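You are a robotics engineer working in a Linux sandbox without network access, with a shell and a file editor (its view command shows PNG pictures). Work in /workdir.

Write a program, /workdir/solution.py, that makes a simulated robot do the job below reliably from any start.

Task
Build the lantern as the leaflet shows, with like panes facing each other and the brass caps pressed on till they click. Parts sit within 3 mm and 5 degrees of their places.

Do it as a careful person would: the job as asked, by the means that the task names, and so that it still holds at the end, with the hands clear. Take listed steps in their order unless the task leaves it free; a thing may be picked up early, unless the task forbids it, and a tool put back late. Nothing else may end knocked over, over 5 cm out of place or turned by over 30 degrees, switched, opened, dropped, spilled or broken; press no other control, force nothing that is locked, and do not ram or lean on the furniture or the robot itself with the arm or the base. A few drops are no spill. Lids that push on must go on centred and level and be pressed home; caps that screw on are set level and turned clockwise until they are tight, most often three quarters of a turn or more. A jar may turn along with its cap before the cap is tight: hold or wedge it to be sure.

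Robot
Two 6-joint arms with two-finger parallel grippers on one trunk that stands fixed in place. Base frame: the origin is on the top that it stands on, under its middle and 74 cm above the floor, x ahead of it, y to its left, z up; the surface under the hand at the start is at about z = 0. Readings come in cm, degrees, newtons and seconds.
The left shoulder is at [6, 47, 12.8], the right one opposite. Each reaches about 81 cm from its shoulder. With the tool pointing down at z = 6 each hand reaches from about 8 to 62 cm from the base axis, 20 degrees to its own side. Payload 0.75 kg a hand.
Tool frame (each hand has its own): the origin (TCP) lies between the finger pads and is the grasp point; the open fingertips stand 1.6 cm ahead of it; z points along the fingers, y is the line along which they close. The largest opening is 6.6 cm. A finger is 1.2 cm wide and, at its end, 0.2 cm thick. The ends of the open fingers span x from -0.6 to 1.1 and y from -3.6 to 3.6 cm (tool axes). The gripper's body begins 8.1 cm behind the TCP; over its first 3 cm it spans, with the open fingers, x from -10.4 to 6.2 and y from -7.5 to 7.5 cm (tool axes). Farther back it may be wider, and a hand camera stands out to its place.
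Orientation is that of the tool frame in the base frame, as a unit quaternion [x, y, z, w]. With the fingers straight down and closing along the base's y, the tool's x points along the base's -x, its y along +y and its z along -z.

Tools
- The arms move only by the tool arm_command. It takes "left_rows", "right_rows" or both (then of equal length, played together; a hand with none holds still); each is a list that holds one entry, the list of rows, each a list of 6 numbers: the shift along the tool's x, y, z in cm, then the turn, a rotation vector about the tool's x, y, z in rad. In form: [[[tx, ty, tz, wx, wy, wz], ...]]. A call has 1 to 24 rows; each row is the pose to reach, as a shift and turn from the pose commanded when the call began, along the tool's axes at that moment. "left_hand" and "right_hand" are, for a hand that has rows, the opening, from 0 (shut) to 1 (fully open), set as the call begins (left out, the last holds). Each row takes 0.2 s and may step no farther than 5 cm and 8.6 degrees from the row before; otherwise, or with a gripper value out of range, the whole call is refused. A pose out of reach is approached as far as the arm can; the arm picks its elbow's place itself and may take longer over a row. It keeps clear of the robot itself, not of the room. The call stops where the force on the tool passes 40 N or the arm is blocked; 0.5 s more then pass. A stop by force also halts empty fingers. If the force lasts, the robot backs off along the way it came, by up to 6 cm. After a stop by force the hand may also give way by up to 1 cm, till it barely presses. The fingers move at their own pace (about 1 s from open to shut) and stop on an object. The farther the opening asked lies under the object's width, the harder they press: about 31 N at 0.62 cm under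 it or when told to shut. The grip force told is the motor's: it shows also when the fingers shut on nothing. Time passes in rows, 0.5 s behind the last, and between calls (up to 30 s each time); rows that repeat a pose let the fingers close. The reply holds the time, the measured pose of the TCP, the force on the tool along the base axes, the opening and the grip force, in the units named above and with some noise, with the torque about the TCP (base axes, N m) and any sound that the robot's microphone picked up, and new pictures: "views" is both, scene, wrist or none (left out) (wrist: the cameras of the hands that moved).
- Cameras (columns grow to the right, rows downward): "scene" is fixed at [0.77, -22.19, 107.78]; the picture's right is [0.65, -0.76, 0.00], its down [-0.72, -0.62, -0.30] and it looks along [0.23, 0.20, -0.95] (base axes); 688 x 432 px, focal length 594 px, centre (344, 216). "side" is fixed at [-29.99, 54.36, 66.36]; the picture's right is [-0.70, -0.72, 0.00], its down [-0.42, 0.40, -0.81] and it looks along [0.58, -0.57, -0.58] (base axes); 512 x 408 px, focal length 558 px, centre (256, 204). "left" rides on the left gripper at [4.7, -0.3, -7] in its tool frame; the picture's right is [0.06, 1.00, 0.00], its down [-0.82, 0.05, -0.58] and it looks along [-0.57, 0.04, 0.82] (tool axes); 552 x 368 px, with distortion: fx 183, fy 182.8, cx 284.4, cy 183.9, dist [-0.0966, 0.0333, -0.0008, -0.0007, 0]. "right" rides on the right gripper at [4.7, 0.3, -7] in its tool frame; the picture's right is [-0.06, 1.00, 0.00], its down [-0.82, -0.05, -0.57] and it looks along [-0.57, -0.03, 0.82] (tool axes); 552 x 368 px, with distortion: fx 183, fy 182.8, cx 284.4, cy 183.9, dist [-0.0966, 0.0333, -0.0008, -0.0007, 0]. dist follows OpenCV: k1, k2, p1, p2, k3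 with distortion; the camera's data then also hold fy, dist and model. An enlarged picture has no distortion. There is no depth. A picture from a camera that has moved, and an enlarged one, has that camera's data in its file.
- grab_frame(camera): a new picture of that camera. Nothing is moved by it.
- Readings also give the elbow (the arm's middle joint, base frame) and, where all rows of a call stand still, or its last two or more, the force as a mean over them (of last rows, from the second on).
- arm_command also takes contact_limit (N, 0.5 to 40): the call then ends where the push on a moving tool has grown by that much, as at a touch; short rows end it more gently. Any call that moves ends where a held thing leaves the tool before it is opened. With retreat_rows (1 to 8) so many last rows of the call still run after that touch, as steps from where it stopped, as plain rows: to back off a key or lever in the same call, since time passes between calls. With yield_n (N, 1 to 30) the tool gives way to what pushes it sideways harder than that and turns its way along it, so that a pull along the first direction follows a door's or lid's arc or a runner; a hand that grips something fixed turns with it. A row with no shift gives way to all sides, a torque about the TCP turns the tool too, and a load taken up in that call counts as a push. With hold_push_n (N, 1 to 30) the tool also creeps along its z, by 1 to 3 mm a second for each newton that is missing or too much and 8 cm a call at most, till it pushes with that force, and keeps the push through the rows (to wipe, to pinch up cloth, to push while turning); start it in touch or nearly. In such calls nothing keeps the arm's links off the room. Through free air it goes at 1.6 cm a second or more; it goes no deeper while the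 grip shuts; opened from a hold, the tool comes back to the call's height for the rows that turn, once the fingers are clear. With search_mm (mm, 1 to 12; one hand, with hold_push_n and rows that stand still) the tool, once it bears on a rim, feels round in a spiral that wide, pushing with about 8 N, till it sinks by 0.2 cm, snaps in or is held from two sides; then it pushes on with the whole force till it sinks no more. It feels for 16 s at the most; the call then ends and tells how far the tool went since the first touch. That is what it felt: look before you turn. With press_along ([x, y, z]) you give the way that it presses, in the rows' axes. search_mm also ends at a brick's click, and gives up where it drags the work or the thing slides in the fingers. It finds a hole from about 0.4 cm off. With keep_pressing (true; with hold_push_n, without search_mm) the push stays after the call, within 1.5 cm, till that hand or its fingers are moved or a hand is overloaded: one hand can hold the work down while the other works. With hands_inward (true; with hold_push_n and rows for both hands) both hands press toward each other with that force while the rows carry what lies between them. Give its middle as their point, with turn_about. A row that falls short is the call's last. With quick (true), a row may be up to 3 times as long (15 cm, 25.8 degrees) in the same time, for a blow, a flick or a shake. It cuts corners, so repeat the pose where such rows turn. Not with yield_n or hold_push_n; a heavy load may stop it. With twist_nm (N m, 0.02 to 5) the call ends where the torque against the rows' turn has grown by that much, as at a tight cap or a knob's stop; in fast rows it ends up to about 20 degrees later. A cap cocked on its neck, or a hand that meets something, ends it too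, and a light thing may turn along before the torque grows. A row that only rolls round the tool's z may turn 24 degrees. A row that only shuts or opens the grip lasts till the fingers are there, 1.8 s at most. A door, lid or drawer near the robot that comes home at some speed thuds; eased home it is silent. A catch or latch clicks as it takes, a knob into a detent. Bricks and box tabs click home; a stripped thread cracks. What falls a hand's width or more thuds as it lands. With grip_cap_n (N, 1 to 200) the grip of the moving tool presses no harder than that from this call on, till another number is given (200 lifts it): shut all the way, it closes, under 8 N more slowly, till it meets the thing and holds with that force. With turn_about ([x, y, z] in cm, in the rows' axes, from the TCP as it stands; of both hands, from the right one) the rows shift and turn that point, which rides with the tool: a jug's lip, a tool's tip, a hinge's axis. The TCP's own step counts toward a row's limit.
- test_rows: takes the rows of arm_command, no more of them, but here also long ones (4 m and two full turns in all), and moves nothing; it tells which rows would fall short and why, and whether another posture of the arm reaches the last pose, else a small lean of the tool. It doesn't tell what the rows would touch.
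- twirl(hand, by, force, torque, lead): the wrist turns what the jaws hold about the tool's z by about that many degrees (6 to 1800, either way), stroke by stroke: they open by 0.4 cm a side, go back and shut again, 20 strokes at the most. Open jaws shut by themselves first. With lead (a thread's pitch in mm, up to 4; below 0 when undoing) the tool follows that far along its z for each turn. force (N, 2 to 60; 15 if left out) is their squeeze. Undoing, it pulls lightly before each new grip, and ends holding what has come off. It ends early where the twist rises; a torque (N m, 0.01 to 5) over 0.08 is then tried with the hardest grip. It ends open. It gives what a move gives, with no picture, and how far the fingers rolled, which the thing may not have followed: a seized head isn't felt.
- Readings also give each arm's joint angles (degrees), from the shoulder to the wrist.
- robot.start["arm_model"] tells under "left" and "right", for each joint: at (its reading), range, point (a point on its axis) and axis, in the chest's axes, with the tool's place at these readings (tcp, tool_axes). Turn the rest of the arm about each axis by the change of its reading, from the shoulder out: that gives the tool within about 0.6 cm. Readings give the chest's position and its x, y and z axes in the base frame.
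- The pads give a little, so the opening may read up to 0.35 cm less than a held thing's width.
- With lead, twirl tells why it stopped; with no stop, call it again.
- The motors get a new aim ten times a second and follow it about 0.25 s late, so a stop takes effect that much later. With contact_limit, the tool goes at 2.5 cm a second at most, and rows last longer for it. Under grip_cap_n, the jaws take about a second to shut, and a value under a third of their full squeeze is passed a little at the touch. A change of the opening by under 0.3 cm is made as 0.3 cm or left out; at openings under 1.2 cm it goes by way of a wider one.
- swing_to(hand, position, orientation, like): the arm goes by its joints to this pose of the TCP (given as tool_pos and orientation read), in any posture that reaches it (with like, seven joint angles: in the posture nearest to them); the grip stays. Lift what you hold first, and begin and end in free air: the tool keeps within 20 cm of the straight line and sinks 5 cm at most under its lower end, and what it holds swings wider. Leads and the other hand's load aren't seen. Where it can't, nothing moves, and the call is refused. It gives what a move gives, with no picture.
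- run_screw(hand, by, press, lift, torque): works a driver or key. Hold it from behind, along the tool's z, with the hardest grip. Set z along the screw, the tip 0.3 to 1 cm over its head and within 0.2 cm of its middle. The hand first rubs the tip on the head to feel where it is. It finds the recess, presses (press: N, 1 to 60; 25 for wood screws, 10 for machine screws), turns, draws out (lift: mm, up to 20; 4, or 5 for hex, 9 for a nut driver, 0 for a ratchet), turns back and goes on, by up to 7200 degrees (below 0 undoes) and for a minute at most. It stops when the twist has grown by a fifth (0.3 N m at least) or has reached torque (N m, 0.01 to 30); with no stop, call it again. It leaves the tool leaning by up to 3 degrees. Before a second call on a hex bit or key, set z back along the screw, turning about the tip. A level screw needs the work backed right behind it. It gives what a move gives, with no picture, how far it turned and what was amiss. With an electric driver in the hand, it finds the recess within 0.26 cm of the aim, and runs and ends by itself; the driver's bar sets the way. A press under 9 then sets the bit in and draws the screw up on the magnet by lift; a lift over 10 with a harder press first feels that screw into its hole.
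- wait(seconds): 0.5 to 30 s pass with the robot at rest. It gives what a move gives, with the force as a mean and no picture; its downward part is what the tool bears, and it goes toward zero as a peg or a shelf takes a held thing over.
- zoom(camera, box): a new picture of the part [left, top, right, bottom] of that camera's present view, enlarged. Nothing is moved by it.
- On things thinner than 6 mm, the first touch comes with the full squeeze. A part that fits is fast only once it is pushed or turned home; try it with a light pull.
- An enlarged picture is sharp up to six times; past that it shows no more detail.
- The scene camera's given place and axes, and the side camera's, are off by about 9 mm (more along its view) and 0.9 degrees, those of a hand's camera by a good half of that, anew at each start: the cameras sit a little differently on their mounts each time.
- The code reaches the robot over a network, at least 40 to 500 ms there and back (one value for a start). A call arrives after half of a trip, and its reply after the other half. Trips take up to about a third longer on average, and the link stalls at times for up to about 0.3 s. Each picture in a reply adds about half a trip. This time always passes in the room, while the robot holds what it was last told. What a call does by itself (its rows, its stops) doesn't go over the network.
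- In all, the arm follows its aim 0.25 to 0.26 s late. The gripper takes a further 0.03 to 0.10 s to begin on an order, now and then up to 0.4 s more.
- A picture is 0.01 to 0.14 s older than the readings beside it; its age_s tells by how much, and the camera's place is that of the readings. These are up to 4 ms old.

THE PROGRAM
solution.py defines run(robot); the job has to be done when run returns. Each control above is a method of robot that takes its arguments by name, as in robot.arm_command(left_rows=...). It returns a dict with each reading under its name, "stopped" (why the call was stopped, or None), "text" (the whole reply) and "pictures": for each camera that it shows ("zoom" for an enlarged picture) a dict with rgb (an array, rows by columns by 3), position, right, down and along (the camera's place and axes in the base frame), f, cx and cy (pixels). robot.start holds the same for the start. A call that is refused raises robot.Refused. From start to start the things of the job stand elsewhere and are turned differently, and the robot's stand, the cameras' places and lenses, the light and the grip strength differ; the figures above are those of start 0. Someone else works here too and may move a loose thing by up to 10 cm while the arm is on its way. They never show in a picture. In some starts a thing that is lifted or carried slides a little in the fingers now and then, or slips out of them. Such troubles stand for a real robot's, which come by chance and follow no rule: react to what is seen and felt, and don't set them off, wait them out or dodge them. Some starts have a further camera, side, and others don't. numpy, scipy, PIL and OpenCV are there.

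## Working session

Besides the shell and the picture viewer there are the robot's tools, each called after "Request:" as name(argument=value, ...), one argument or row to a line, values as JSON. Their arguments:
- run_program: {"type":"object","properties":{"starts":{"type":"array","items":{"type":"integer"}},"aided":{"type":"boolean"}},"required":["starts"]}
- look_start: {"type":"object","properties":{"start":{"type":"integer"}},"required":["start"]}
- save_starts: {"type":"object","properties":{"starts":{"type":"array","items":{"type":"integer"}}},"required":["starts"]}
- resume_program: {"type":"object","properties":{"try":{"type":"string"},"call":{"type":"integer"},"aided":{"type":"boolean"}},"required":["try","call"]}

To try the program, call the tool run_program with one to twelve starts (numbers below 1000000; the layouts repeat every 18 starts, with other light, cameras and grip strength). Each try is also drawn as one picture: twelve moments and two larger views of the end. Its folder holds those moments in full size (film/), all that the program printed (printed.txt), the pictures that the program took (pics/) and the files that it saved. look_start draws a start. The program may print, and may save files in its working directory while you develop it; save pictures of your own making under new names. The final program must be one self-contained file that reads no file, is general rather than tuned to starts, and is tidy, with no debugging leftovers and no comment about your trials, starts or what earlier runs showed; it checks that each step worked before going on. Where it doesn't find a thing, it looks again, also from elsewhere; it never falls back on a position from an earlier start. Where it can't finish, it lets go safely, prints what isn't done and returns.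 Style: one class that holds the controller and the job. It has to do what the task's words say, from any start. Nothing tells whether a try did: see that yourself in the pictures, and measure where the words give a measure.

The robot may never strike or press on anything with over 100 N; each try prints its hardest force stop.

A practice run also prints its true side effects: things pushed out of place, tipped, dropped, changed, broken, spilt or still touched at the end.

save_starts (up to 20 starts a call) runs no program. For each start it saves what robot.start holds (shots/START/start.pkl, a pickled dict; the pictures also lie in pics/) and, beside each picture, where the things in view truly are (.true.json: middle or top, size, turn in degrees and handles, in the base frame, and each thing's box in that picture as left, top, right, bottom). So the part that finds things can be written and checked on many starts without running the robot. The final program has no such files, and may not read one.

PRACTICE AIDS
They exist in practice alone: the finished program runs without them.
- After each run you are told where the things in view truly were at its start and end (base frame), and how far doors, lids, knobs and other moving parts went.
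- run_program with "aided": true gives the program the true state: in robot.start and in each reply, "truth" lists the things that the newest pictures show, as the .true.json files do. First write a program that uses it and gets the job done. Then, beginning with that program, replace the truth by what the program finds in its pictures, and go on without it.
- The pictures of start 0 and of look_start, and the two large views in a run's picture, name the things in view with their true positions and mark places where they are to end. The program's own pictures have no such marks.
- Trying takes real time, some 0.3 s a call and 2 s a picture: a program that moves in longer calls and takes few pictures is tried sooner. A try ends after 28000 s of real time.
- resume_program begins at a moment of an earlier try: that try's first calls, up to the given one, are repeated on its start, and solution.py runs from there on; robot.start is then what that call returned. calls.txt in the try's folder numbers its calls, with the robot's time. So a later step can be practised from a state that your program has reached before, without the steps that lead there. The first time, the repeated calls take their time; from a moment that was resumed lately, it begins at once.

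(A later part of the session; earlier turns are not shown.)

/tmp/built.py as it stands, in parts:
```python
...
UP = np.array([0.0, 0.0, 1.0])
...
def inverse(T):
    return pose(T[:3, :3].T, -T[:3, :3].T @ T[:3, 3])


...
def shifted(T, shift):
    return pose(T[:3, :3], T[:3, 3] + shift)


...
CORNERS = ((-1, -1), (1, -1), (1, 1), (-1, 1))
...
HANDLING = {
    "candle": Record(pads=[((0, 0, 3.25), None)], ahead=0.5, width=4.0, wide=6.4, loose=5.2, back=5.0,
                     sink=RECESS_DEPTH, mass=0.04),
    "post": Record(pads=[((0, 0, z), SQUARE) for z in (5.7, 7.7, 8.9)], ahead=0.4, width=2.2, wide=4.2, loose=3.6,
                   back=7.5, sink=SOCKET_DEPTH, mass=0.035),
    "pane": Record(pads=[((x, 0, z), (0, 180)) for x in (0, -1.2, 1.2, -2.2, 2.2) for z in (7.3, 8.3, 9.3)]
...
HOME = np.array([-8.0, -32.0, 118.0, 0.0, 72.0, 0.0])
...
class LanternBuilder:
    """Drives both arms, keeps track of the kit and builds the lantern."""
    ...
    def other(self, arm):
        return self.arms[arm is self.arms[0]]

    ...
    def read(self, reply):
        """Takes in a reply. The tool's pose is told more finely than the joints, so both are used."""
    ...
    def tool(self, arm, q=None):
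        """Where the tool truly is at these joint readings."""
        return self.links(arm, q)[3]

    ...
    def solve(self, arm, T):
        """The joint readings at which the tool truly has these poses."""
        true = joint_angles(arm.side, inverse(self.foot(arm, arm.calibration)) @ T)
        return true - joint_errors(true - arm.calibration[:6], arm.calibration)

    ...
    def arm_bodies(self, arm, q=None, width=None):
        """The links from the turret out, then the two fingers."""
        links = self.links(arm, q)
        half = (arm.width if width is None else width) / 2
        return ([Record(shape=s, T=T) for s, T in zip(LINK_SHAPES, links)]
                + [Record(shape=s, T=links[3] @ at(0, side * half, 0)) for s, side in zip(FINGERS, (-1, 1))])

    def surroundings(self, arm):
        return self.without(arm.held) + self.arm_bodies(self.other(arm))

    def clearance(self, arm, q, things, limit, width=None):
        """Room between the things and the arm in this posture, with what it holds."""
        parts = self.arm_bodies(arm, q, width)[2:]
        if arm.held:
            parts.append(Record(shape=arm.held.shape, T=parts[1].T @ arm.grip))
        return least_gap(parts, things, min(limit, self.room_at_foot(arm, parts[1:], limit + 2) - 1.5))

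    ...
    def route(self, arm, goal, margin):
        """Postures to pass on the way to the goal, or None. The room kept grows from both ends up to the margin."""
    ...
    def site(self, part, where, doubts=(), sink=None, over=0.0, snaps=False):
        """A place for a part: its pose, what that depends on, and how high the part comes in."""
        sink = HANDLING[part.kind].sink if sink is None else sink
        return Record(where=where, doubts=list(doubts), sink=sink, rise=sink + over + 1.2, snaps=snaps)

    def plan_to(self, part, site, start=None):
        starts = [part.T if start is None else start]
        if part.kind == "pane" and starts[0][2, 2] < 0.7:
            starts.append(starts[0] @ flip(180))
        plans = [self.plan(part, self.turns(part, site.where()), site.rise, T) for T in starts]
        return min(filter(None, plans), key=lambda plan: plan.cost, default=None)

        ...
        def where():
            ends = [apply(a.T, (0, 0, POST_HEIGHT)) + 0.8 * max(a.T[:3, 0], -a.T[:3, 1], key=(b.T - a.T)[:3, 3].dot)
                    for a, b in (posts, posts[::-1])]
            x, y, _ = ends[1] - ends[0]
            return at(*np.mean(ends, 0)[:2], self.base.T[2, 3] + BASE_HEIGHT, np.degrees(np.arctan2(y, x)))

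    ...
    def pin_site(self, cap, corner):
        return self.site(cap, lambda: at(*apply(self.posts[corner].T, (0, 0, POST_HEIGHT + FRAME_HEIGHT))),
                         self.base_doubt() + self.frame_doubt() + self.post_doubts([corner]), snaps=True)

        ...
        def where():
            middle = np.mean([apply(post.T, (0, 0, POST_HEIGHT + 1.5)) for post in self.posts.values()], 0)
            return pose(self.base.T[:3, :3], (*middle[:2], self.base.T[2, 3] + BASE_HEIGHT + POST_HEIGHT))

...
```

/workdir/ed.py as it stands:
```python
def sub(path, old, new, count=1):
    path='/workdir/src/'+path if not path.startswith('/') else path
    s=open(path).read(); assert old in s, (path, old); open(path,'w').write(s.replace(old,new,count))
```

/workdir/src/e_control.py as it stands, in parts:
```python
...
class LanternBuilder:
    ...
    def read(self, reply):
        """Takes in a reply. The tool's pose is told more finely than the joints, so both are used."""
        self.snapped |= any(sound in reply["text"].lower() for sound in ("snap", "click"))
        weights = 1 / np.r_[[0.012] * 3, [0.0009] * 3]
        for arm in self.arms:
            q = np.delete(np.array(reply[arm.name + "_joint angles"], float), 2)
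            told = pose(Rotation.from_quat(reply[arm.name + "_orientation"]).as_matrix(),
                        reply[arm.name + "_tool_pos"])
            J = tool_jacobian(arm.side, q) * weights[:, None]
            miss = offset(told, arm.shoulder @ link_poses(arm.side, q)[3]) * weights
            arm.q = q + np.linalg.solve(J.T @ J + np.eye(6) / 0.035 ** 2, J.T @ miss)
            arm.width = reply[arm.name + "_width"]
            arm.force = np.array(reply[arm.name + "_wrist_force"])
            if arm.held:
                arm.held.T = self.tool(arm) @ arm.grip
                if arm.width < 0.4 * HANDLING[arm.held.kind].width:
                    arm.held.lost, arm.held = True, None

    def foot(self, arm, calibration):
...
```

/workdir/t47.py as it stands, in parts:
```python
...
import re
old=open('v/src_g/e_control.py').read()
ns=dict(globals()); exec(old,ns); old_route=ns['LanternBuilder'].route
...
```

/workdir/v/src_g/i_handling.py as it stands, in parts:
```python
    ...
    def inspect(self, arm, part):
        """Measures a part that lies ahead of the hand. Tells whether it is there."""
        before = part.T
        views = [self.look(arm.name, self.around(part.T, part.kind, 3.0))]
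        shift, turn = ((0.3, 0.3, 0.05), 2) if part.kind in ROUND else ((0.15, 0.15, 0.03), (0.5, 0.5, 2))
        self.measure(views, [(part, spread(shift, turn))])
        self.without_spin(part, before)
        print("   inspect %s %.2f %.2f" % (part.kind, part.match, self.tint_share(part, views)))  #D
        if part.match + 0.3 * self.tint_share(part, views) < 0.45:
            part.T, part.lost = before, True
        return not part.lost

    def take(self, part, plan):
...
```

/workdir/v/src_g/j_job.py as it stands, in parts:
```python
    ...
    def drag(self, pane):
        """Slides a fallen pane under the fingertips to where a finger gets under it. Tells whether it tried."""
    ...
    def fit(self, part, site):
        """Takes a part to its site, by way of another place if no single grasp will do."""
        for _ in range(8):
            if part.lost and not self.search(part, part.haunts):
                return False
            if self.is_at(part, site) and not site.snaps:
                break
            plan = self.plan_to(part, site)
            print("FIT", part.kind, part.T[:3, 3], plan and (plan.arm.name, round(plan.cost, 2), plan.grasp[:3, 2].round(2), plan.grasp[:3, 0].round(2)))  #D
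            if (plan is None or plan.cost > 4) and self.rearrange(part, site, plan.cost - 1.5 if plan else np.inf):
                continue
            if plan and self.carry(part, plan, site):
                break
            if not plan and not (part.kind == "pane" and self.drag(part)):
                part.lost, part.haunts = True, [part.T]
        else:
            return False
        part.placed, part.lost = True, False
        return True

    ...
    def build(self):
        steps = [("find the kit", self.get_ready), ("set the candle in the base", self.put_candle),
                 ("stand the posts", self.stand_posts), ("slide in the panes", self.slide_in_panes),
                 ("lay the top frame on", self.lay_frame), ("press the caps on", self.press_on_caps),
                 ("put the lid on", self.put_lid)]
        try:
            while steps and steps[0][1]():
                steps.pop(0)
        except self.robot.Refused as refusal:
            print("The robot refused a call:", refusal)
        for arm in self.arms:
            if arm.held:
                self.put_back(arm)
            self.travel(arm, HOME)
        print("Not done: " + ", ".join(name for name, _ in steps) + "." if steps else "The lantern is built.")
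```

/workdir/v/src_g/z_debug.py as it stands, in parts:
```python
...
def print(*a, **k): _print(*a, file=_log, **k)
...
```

```bash
cd /workdir; cat > t48.py <<'EOF'
exec(open('mock.py').read())
def load(f):
    me=LanternBuilder.__new__(LanternBuilder); vars(me).update(pickle.load(open(f,'rb'))); return me
for f in ('runs/045_start251/st/0594.pkl','runs/045_start253/st/0414.pkl','runs/045_start253/st/0459.pkl'):
    me=load(f); caps=[c for c in me.caps if not c.placed]
    part=caps[0]; free=[c for c in CORNERS if all(np.linalg.norm((k.T-me.pin_site(part,c).where())[:3,3])>1 for k in me.caps)]; site=me.pin_site(part,free[0])
    p=me.plan_to(part,site); arm=p.arm; h=HANDLING[part.kind]; T=p.start@p.grasp; me.other(arm).q=HOME.copy()
    arm.q=me.solve(arm,shifted(T,p.lift*UP)); arm.width=h.width; arm.held=part; arm.grip=inverse(p.grasp)
    goal=me.solve(arm,shifted(p.goal@p.grasp,site.rise*UP)); th=me.surroundings(arm)
    print(f,part.T[:3,3],p.cost,arm.name,arm.q,goal,me.clearance(arm,arm.q,th,5),me.clearance(arm,goal,th,5),me.clearance(arm,goal,me.arm_bodies(me.other(arm)),5))
    for m in (2.5,1.25):
        s=me.route(arm,goal,m); print(m,s and len(s))
EOF
python3 t48.py
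```

```text
runs/045_start251/st/0594.pkl [-4.61 10.15  1.57] 2.7599830379516557 right [ 75.19  54.7   40.28 -28.54  98.73 -78.27] [ 35.91   9.84  87.1   25.24  68.37 118.49] 1.5361408455895496 1.1951245875771956 5
2.5 None
1.25 4
runs/045_start253/st/0414.pkl [-14.19  -1.92   1.47] 0.9730298924670914 right [ 79.15  21.48  93.81   0.52  66.78 -64.53] [  64.74   12.65   78.65    3.3    87.63 -141.2 ] 1.2908472526784998 1.1977809670492583 5
2.5 None
1.25 4
runs/045_start253/st/0459.pkl [-14.19  -1.92   1.47] 0.9057254326951396 right [ 79.15  21.48  93.81   0.52  66.78 -64.53] [ 53.59  23.58  62.19   3.32  93.16 117.66] 1.287363899677727 1.1986672626080086 5
2.5 None
1.25 4
```

```bash
cd /workdir; cat >> t48.py <<'EOF'
    for q,name in ((arm.q,'start'),(goal,'goal')):
        T0=me.tool(arm,q)
        print(name,'up ',[round(me.clearance(arm,me.solve(arm,shifted(T0,h*UP)),th,5),1) if np.isfinite(me.solve(arm,shifted(T0,h*UP))).all() else None for h in (0,1,2,4,6,8,12,16,20)])
        for l,fo in ((14,0),(20,12),(35,30)):
            print(name,l,fo,[round(me.clearance(arm,q+np.array((0,-l,fo,0,0,0))*s,th,5),1) for s in (0,.05,.1,.2,.3,.4,.6,.8,1)], (me.tool(arm,q+np.array((0,-l,fo,0,0,0)))-T0)[:3,3])
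EOF
python3 t48.py
```

```text
runs/045_start251/st/0594.pkl [-4.61 10.15  1.57] 2.7599830379516557 right [ 75.19  54.7   40.28 -28.54  98.73 -78.27] [ 35.91   9.84  87.1   25.24  68.37 118.49] 1.5361408455895496 1.1951245875771956 5
2.5 None
1.25 4
start up  [np.float64(1.5), np.float64(1.5), np.float64(1.5), np.float64(1.3), np.float64(1.5), np.float64(1.5), None, None, None]
start 14 0 [np.float64(1.5), np.float64(1.6), np.float64(1.4), np.float64(1.4), np.float64(1.3), np.float64(1.3), np.float64(1.7), np.float64(1.9), np.float64(2.2)] [ 0.04  0.11 13.19]
start 20 12 [np.float64(1.5), np.float64(1.6), np.float64(1.4), np.float64(1.1), np.float64(0.7), np.float64(0.6), np.float64(0.0), np.float64(-0.4), np.float64(0.3)] [-0.86 -3.36 12.58]
start 35 30 [np.float64(1.5), np.float64(1.4), np.float64(1.0), np.float64(0.5), np.float64(-0.1), np.float64(-0.4), np.float64(-0.7), np.float64(1.3), np.float64(3.5)] [ -2.64 -10.23  16.1 ]
goal up  [np.float64(1.2), np.float64(2.2), np.float64(3.1), np.float64(4.8), 5, 5, 5, 5, None]
goal 14 0 [np.float64(1.2), np.float64(1.8), np.float64(2.3), np.float64(3.4), np.float64(4.4), 5, 5, 5, 5] [-2.52 -1.86 11.02]
goal 20 12 [np.float64(1.2), np.float64(1.6), np.float64(2.1), np.float64(2.9), np.float64(3.7), np.float64(4.5), 5, 5, 5] [-6.3  -4.61  7.2 ]
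goal 35 30 [np.float64(1.2), np.float64(1.7), np.float64(2.1), np.float64(3.0), np.float64(3.8), np.float64(4.8), 5, 5, 5] [-13.43  -9.82   4.37]
runs/045_start253/st/0414.pkl [-14.19  -1.92   1.47] 0.9730298924670914 right [ 79.15  21.48  93.81   0.52  66.78 -64.53] [  64.74   12.65   78.65    3.3    87.63 -141.2 ] 1.2908472526784998 1.1977809670492583 5
2.5 None
1.25 4
start up  [np.float64(1.3), np.float64(1.3), np.float64(1.3), np.float64(1.3), np.float64(2.6), np.float64(3.1), np.float64(3.8), np.float64(4.8), 5]
start 14 0 [np.float64(1.3), np.float64(1.3), np.float64(1.4), np.float64(1.3), np.float64(1.3), np.float64(1.6), np.float64(3.0), np.float64(3.6), np.float64(4.0)] [ 0.08  0.39 10.55]
start 20 12 [np.float64(1.3), np.float64(1.3), np.float64(1.3), np.float64(1.3), np.float64(1.4), np.float64(1.5), np.float64(2.5), np.float64(3.8), np.float64(4.5)] [-0.9  -5.43  8.09]
start 35 30 [np.float64(1.3), np.float64(1.4), np.float64(1.5), np.float64(1.7), np.float64(1.9), np.float64(2.0), np.float64(3.1), np.float64(4.2), 5] [ -2.48 -14.79   7.29]
goal up  [np.float64(1.2), np.float64(2.2), np.float64(3.2), 5, 5, 5, 5, None, None]
goal 14 0 [np.float64(1.2), np.float64(1.7), np.float64(2.2), np.float64(3.2), np.float64(4.2), 5, 5, 5, 5] [-1.24 -2.81 10.05]
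goal 20 12 [np.float64(1.2), np.float64(1.6), np.float64(2.0), np.float64(2.8), np.float64(3.6), np.float64(4.4), 5, 5, 5] [-3.14 -7.08  6.96]
goal 35 30 [np.float64(1.2), np.float64(1.7), np.float64(2.2), np.float64(3.1), np.float64(3.9), 5, 5, 5, 5] [ -6.73 -15.17   4.8 ]
runs/045_start253/st/0459.pkl [-14.19  -1.92   1.47] 0.9057254326951396 right [ 79.15  21.48  93.81   0.52  66.78 -64.53] [ 53.59  23.58  62.19   3.32  93.16 117.66] 1.287363899677727 1.1986672626080086 5
2.5 None
1.25 4
start up  [np.float64(1.3), np.float64(1.3), np.float64(1.3), np.float64(1.3), np.float64(2.6), np.float64(3.1), np.float64(3.8), np.float64(4.8), 5]
start 14 0 [np.float64(1.3), np.float64(1.3), np.float64(1.3), np.float64(1.2), np.float64(1.2), np.float64(1.6), np.float64(2.7), np.float64(3.6), np.float64(4.0)] [ 0.08  0.39 10.55]
start 20 12 [np.float64(1.3), np.float64(1.3), np.float64(1.3), np.float64(1.3), np.float64(1.4), np.float64(1.5), np.float64(2.5), np.float64(3.9), np.float64(4.3)] [-0.9  -5.43  8.09]
start 35 30 [np.float64(1.3), np.float64(1.4), np.float64(1.5), np.float64(1.6), np.float64(1.8), np.float64(1.9), np.float64(3.1), np.float64(4.2), 5] [ -2.48 -14.79   7.29]
goal up  [np.float64(1.2), np.float64(2.2), np.float64(3.2), 5, 5, 5, None, None, None]
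goal 14 0 [np.float64(1.2), np.float64(1.8), np.float64(2.3), np.float64(3.5), np.float64(4.6), 5, 5, 5, 5] [-1.85 -2.63 11.25]
goal 20 12 [np.float64(1.2), np.float64(1.7), np.float64(2.2), np.float64(3.2), np.float64(4.1), 5, 5, 5, 5] [-4.29 -6.11  8.82]
goal 35 30 [np.float64(1.2), np.float64(1.9), np.float64(2.5), np.float64(3.7), 5, 5, 5, 5, 5] [ -9.26 -13.18   8.21]
```

```bash
cd /workdir; cat > e1.py <<'EOF'
from ed import sub
sub('e_control.py', '''                    arm.held.lost, arm.held = True, None
''', '''                    print(f"The {arm.held.kind} has slipped out of the fingers.")
                    arm.held.lost, arm.held = True, None
''')
sub('i_handling.py', '''            part.T, part.lost = before, True
        return not part.lost
''', '''            print(f"The {part.kind} is no longer where it was seen.")
            part.T, part.lost = before, True
        return not part.lost
''')
sub('j_job.py', '''            if not plan and not (part.kind == "pane" and self.drag(part)):
''', '''            print(f"The {part.kind} is not in its place yet.")
            if not plan and not (part.kind == "pane" and self.drag(part)):
''')
EOF
PYTHONPATH=. python3 e1.py; rm e1.py; ./build.sh final; awk 'length>120' solution.py; grep -n "print(" solution.py; python3 -m pyflakes solution.py 2>&1 | head; sed -n 1,220p solution.py
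```

```text
2032 solution.py
769:                    print(f"The {arm.held.kind} has slipped out of the fingers.")
1530:            print(f"The {part.kind} is no longer where it was seen.")
1874:            print(f"The {part.kind} is not in its place yet.")
1976:                    print("A post has come out of its socket.")
2023:            print("The robot refused a call:", refusal)
2028:        print("Not done: " + ", ".join(name for name, _ in steps) + "." if steps else "The lantern is built.")
python3.13: No module named pyflakes
"""Builds the lantern of the leaflet with two arms.

All places are kept in the board's frame: its origin lies on the table under the middle of the mat,
x points away from the robot and z up. Lengths are in cm and joint angles in degrees. Cameras and
parts are located by fitting the edges of a model of the kit to the pictures.
"""
import itertools
from types import SimpleNamespace as Record

import cv2
import numpy as np
from scipy.spatial import ConvexHull
from scipy.spatial.transform import Rotation

HANDS = ("left", "right")
UP = np.array([0.0, 0.0, 1.0])


# ---------------------------------------------------------------- poses

def pose(rotation=None, position=(0, 0, 0)):
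    T = np.eye(4)
    T[:3, 3] = position
    if rotation is not None:
        T[:3, :3] = rotation
    return T


def at(x, y, z, yaw=0.0):
    return pose(spin(2, yaw), (x, y, z))


def spin(axis, degrees):
    """Rotation matrices about the x, y or z axis (0, 1, 2), for one angle or an array of them."""
    angle = np.radians(degrees)
    i, j = (axis + 1) % 3, (axis + 2) % 3
    R = np.zeros(np.shape(angle) + (3, 3))
    R[..., axis, axis] = 1
    R[..., i, i] = R[..., j, j] = np.cos(angle)
    R[..., j, i] = np.sin(angle)
    R[..., i, j] = -R[..., j, i]
    return R


def inverse(T):
    return pose(T[:3, :3].T, -T[:3, :3].T @ T[:3, 3])


def apply(T, points):
    return np.asarray(points, float) @ T[:3, :3].T + T[:3, 3]


def shifted(T, shift):
    return pose(T[:3, :3], T[:3, 3] + shift)


def nudged(T, step):
    """T after a shift and a turn (a rotation vector, about T's origin), both in the outer axes."""
    return pose(Rotation.from_rotvec(step[3:]).as_matrix() @ T[:3, :3], T[:3, 3] + step[:3])


def nudged_about(T, step, pivot):
    return nudged(pose(None, pivot), step) @ shifted(T, -pivot)


def nudged_against(T, step):
    """Where a camera at T must be to see the world as if that had taken the step about the camera."""
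    R = Rotation.from_rotvec(-step[3:]).as_matrix()
    return pose(R @ T[:3, :3], T[:3, 3] - R @ step[:3])


def offset(A, B):
    """The step that nudges B to A; both may be stacks of poses."""
    turn = Rotation.from_matrix(A[..., :3, :3] @ np.swapaxes(B[..., :3, :3], -1, -2))
    return np.concatenate([A[..., :3, 3] - B[..., :3, 3], turn.as_rotvec()], -1)


def unit(v):
    return v / (np.linalg.norm(v, axis=-1, keepdims=True) + 1e-12)


def angle_between(a, b):
    return float(np.degrees(np.arccos(np.clip(unit(a) @ unit(b), -1, 1))))


def spread(shift, turn, axes=np.eye(3)):
    """Covariance of a pose from its standard deviations (cm, degrees) along the given axes."""
    deviations = np.r_[np.broadcast_to(shift, 3), np.radians(np.broadcast_to(turn, 3))]
    A = np.kron(np.eye(2), axes) * deviations
    return A @ A.T


def leaning(azimuth, lean, roll=0.0):
    """Tool axes that point down, leaning towards the azimuth; at roll 0 the camera is the low side."""
    return spin(2, azimuth) @ spin(1, 180.0 - lean) @ spin(2, roll)


def about(covariance, lever):
    """The covariance of a pose that shifts and turns about a point; its origin lies `lever` from there."""
    carry = np.eye(6)
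    carry[:3, 3:] = np.cross(np.eye(3), lever).T
    return carry @ covariance @ carry.T


# ---------------------------------------------------------------- shapes

def hull(points):
    """A convex solid: its planes, and its edges as rows of both ends, both normals and sharpness."""
    points = np.asarray(points, float)
    h = ConvexHull(points)
    edges = []
    for i, neighbours in enumerate(h.neighbors):
        for k, j in enumerate(neighbours):
            n, m = h.equations[i, :3], h.equations[j, :3]
            if i < j and n @ m < 0.9999:
                a, b = points[np.delete(h.simplices[i], k)]
                edges.append(np.r_[a, b, n, m, n @ m < 0.6])
    centre = (points.min(0) + points.max(0)) / 2
    return Record(planes=np.unique(h.equations.round(6), axis=0), edges=np.array(edges), centre=centre,
                  radius=np.linalg.norm(points - centre, axis=1).max())


def box(xs, ys, zs, bevel=0.0):
    corners = np.array(list(itertools.product(xs, ys, zs)), float)
    inward = np.sign(corners.mean(0) - corners) * bevel
    return hull(np.unique(np.vstack([corners + inward * (1 - keep) for keep in np.eye(3)]), axis=0))


def ring(radius, z, centre=(0, 0), sides=28):
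    a = (np.arange(sides) + 0.5) * 2 * np.pi / sides
    radius = radius * 2 / (1 + np.cos(np.pi / sides))
    return np.c_[centre[0] + radius * np.cos(a), centre[1] + radius * np.sin(a), np.full(sides, z)]


def square(half, z, centre=(0, 0)):
    return np.array([[centre[0] + i * half, centre[1] + j * half, z] for i, j in CORNERS])


def turned(*profile, sides=28):
    """A convex solid of revolution about z from pairs of radius and height."""
    return hull(np.vstack([ring(r, z, sides=sides) for r, z in profile]))


def lines(points, normal=UP, closed=True):
    """Edges that are drawn on a face, like the rim of a hole."""
    points = np.asarray(points, float)
    ends = zip(points, np.roll(points, -1, 0)) if closed else zip(points[:-1], points[1:])
    return np.array([np.r_[a, b, normal, normal, 1] for a, b in ends])


def along_edges(edges, counts):
    """Points spread evenly over the edges, and the index of the edge that each lies on."""
    index = np.repeat(np.arange(len(edges)), counts)
    share = (np.arange(len(index)) - np.repeat(np.cumsum(counts) - counts, counts) + 0.5) / counts[index]
    return edges[index, :3] + share[:, None] * (edges[index, 3:6] - edges[index, :3]), index


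def shape(solids, marks=(), grain=0.7):
    """Convex solids and marks on them, with points on their edges for clearance checks."""
    edges = np.vstack([s.edges for s in solids])
    counts = np.ceil(np.linalg.norm(edges[:, 3:6] - edges[:, :3], axis=1) / grain).astype(int)
    points = np.vstack([edges[:, :3], along_edges(edges, counts)[0]])
    points = points[np.unique((points * 2 / grain).round(), axis=0, return_index=True)[1]]
    centre = (points.min(0) + points.max(0)) / 2
    return Record(solids=solids, edges=np.vstack([edges, *marks]), points=points, centre=centre,
                  radius=np.linalg.norm(points - centre, axis=1).max())


def depth_outside(solid, points):
    """How far the points lie outside the solid; never more than their true distance."""
    return (points @ solid.planes[:, :3].T + solid.planes[:, 3]).max(-1)


def hidden(eye, points, bodies, grown=-0.03):
    """Which of the points lie behind or within one of the bodies, grown by so much, seen from the eye."""
    result = np.zeros(len(points), bool)
    for body in bodies:
        into = inverse(body.T)
        start, rays = apply(into, eye), (points - eye) @ into[:3, :3].T
        lengths = (rays * rays).sum(1)
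        for solid in body.shape.solids:
            share = np.clip(rays @ (solid.centre - start) / lengths, 0, 1)
            miss = ((start + share[:, None] * rays - solid.centre) ** 2).sum(1)
            near = np.flatnonzero((miss < (solid.radius + grown) ** 2) & ~result)
            height = solid.planes[:, :3] @ start + solid.planes[:, 3] - grown
            if len(near) and height.max() > 0:
                rate = rays[near] @ solid.planes[:, :3].T + 1e-12
                crossing = -height / rate
                enter = np.where(rate < 0, crossing, 0).max(1)
                result[near] = np.maximum(enter, 0) < np.minimum(np.where(rate > 0, crossing, 1).min(1), 1)
    return result


def floor_under(points, bodies):
    """The height of the highest surface of the bodies that is below each point or round it."""
    floor = np.zeros(len(points))
    for body in bodies:
        for solid in body.shape.solids:
            normals = solid.planes[:, :3] @ body.T[:3, :3].T
            rise = normals[:, 2] + 1e-9
            z = (normals @ body.T[:3, 3] - solid.planes[:, 3] - points[:, :2] @ normals[:, :2].T) / rise
            top, bottom = z[:, rise > 0].min(1), z[:, rise < 0].max(1)
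            floor = np.where((bottom < top) & (bottom < points[:, 2]), np.maximum(floor, top), floor)
    return floor


def let_down(shape, T, floors):
    """The pose in which a shape at T comes to lie on the floors, tipped as they make it."""
    for _ in range(3):
        points, centre = apply(T, shape.points), apply(T, shape.centre)
        lifts = floor_under(points + 3 * UP, floors) - points[:, 2]
        planes = ConvexHull(np.c_[(points - centre)[:, :2], lifts], qhull_options="QJ").equations
        planes = planes[planes[:, 2] > 0.1]
        heights = -planes[:, 3] / planes[:, 2]
        T = nudged_about(T, np.r_[0, 0, heights.min(), np.cross(UP, planes[heights.argmin(), :3])], centre)
    return T


# ---------------------------------------------------------------- the kit
```

```bash
cd /workdir; cat > e1.py <<'EOF'
from ed import sub
sub('j_job.py', '''        except self.robot.Refused as refusal:
            print("The robot refused a call:", refusal)
''', '''        except (self.robot.Refused, np.linalg.LinAlgError) as trouble:
            print("The work had to stop:", trouble)
''')
EOF
PYTHONPATH=. python3 e1.py; rm e1.py; ./build.sh final; cp -r src v/src_h; cp solution.py v/final_h.py
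```

```text
2032 solution.py
```

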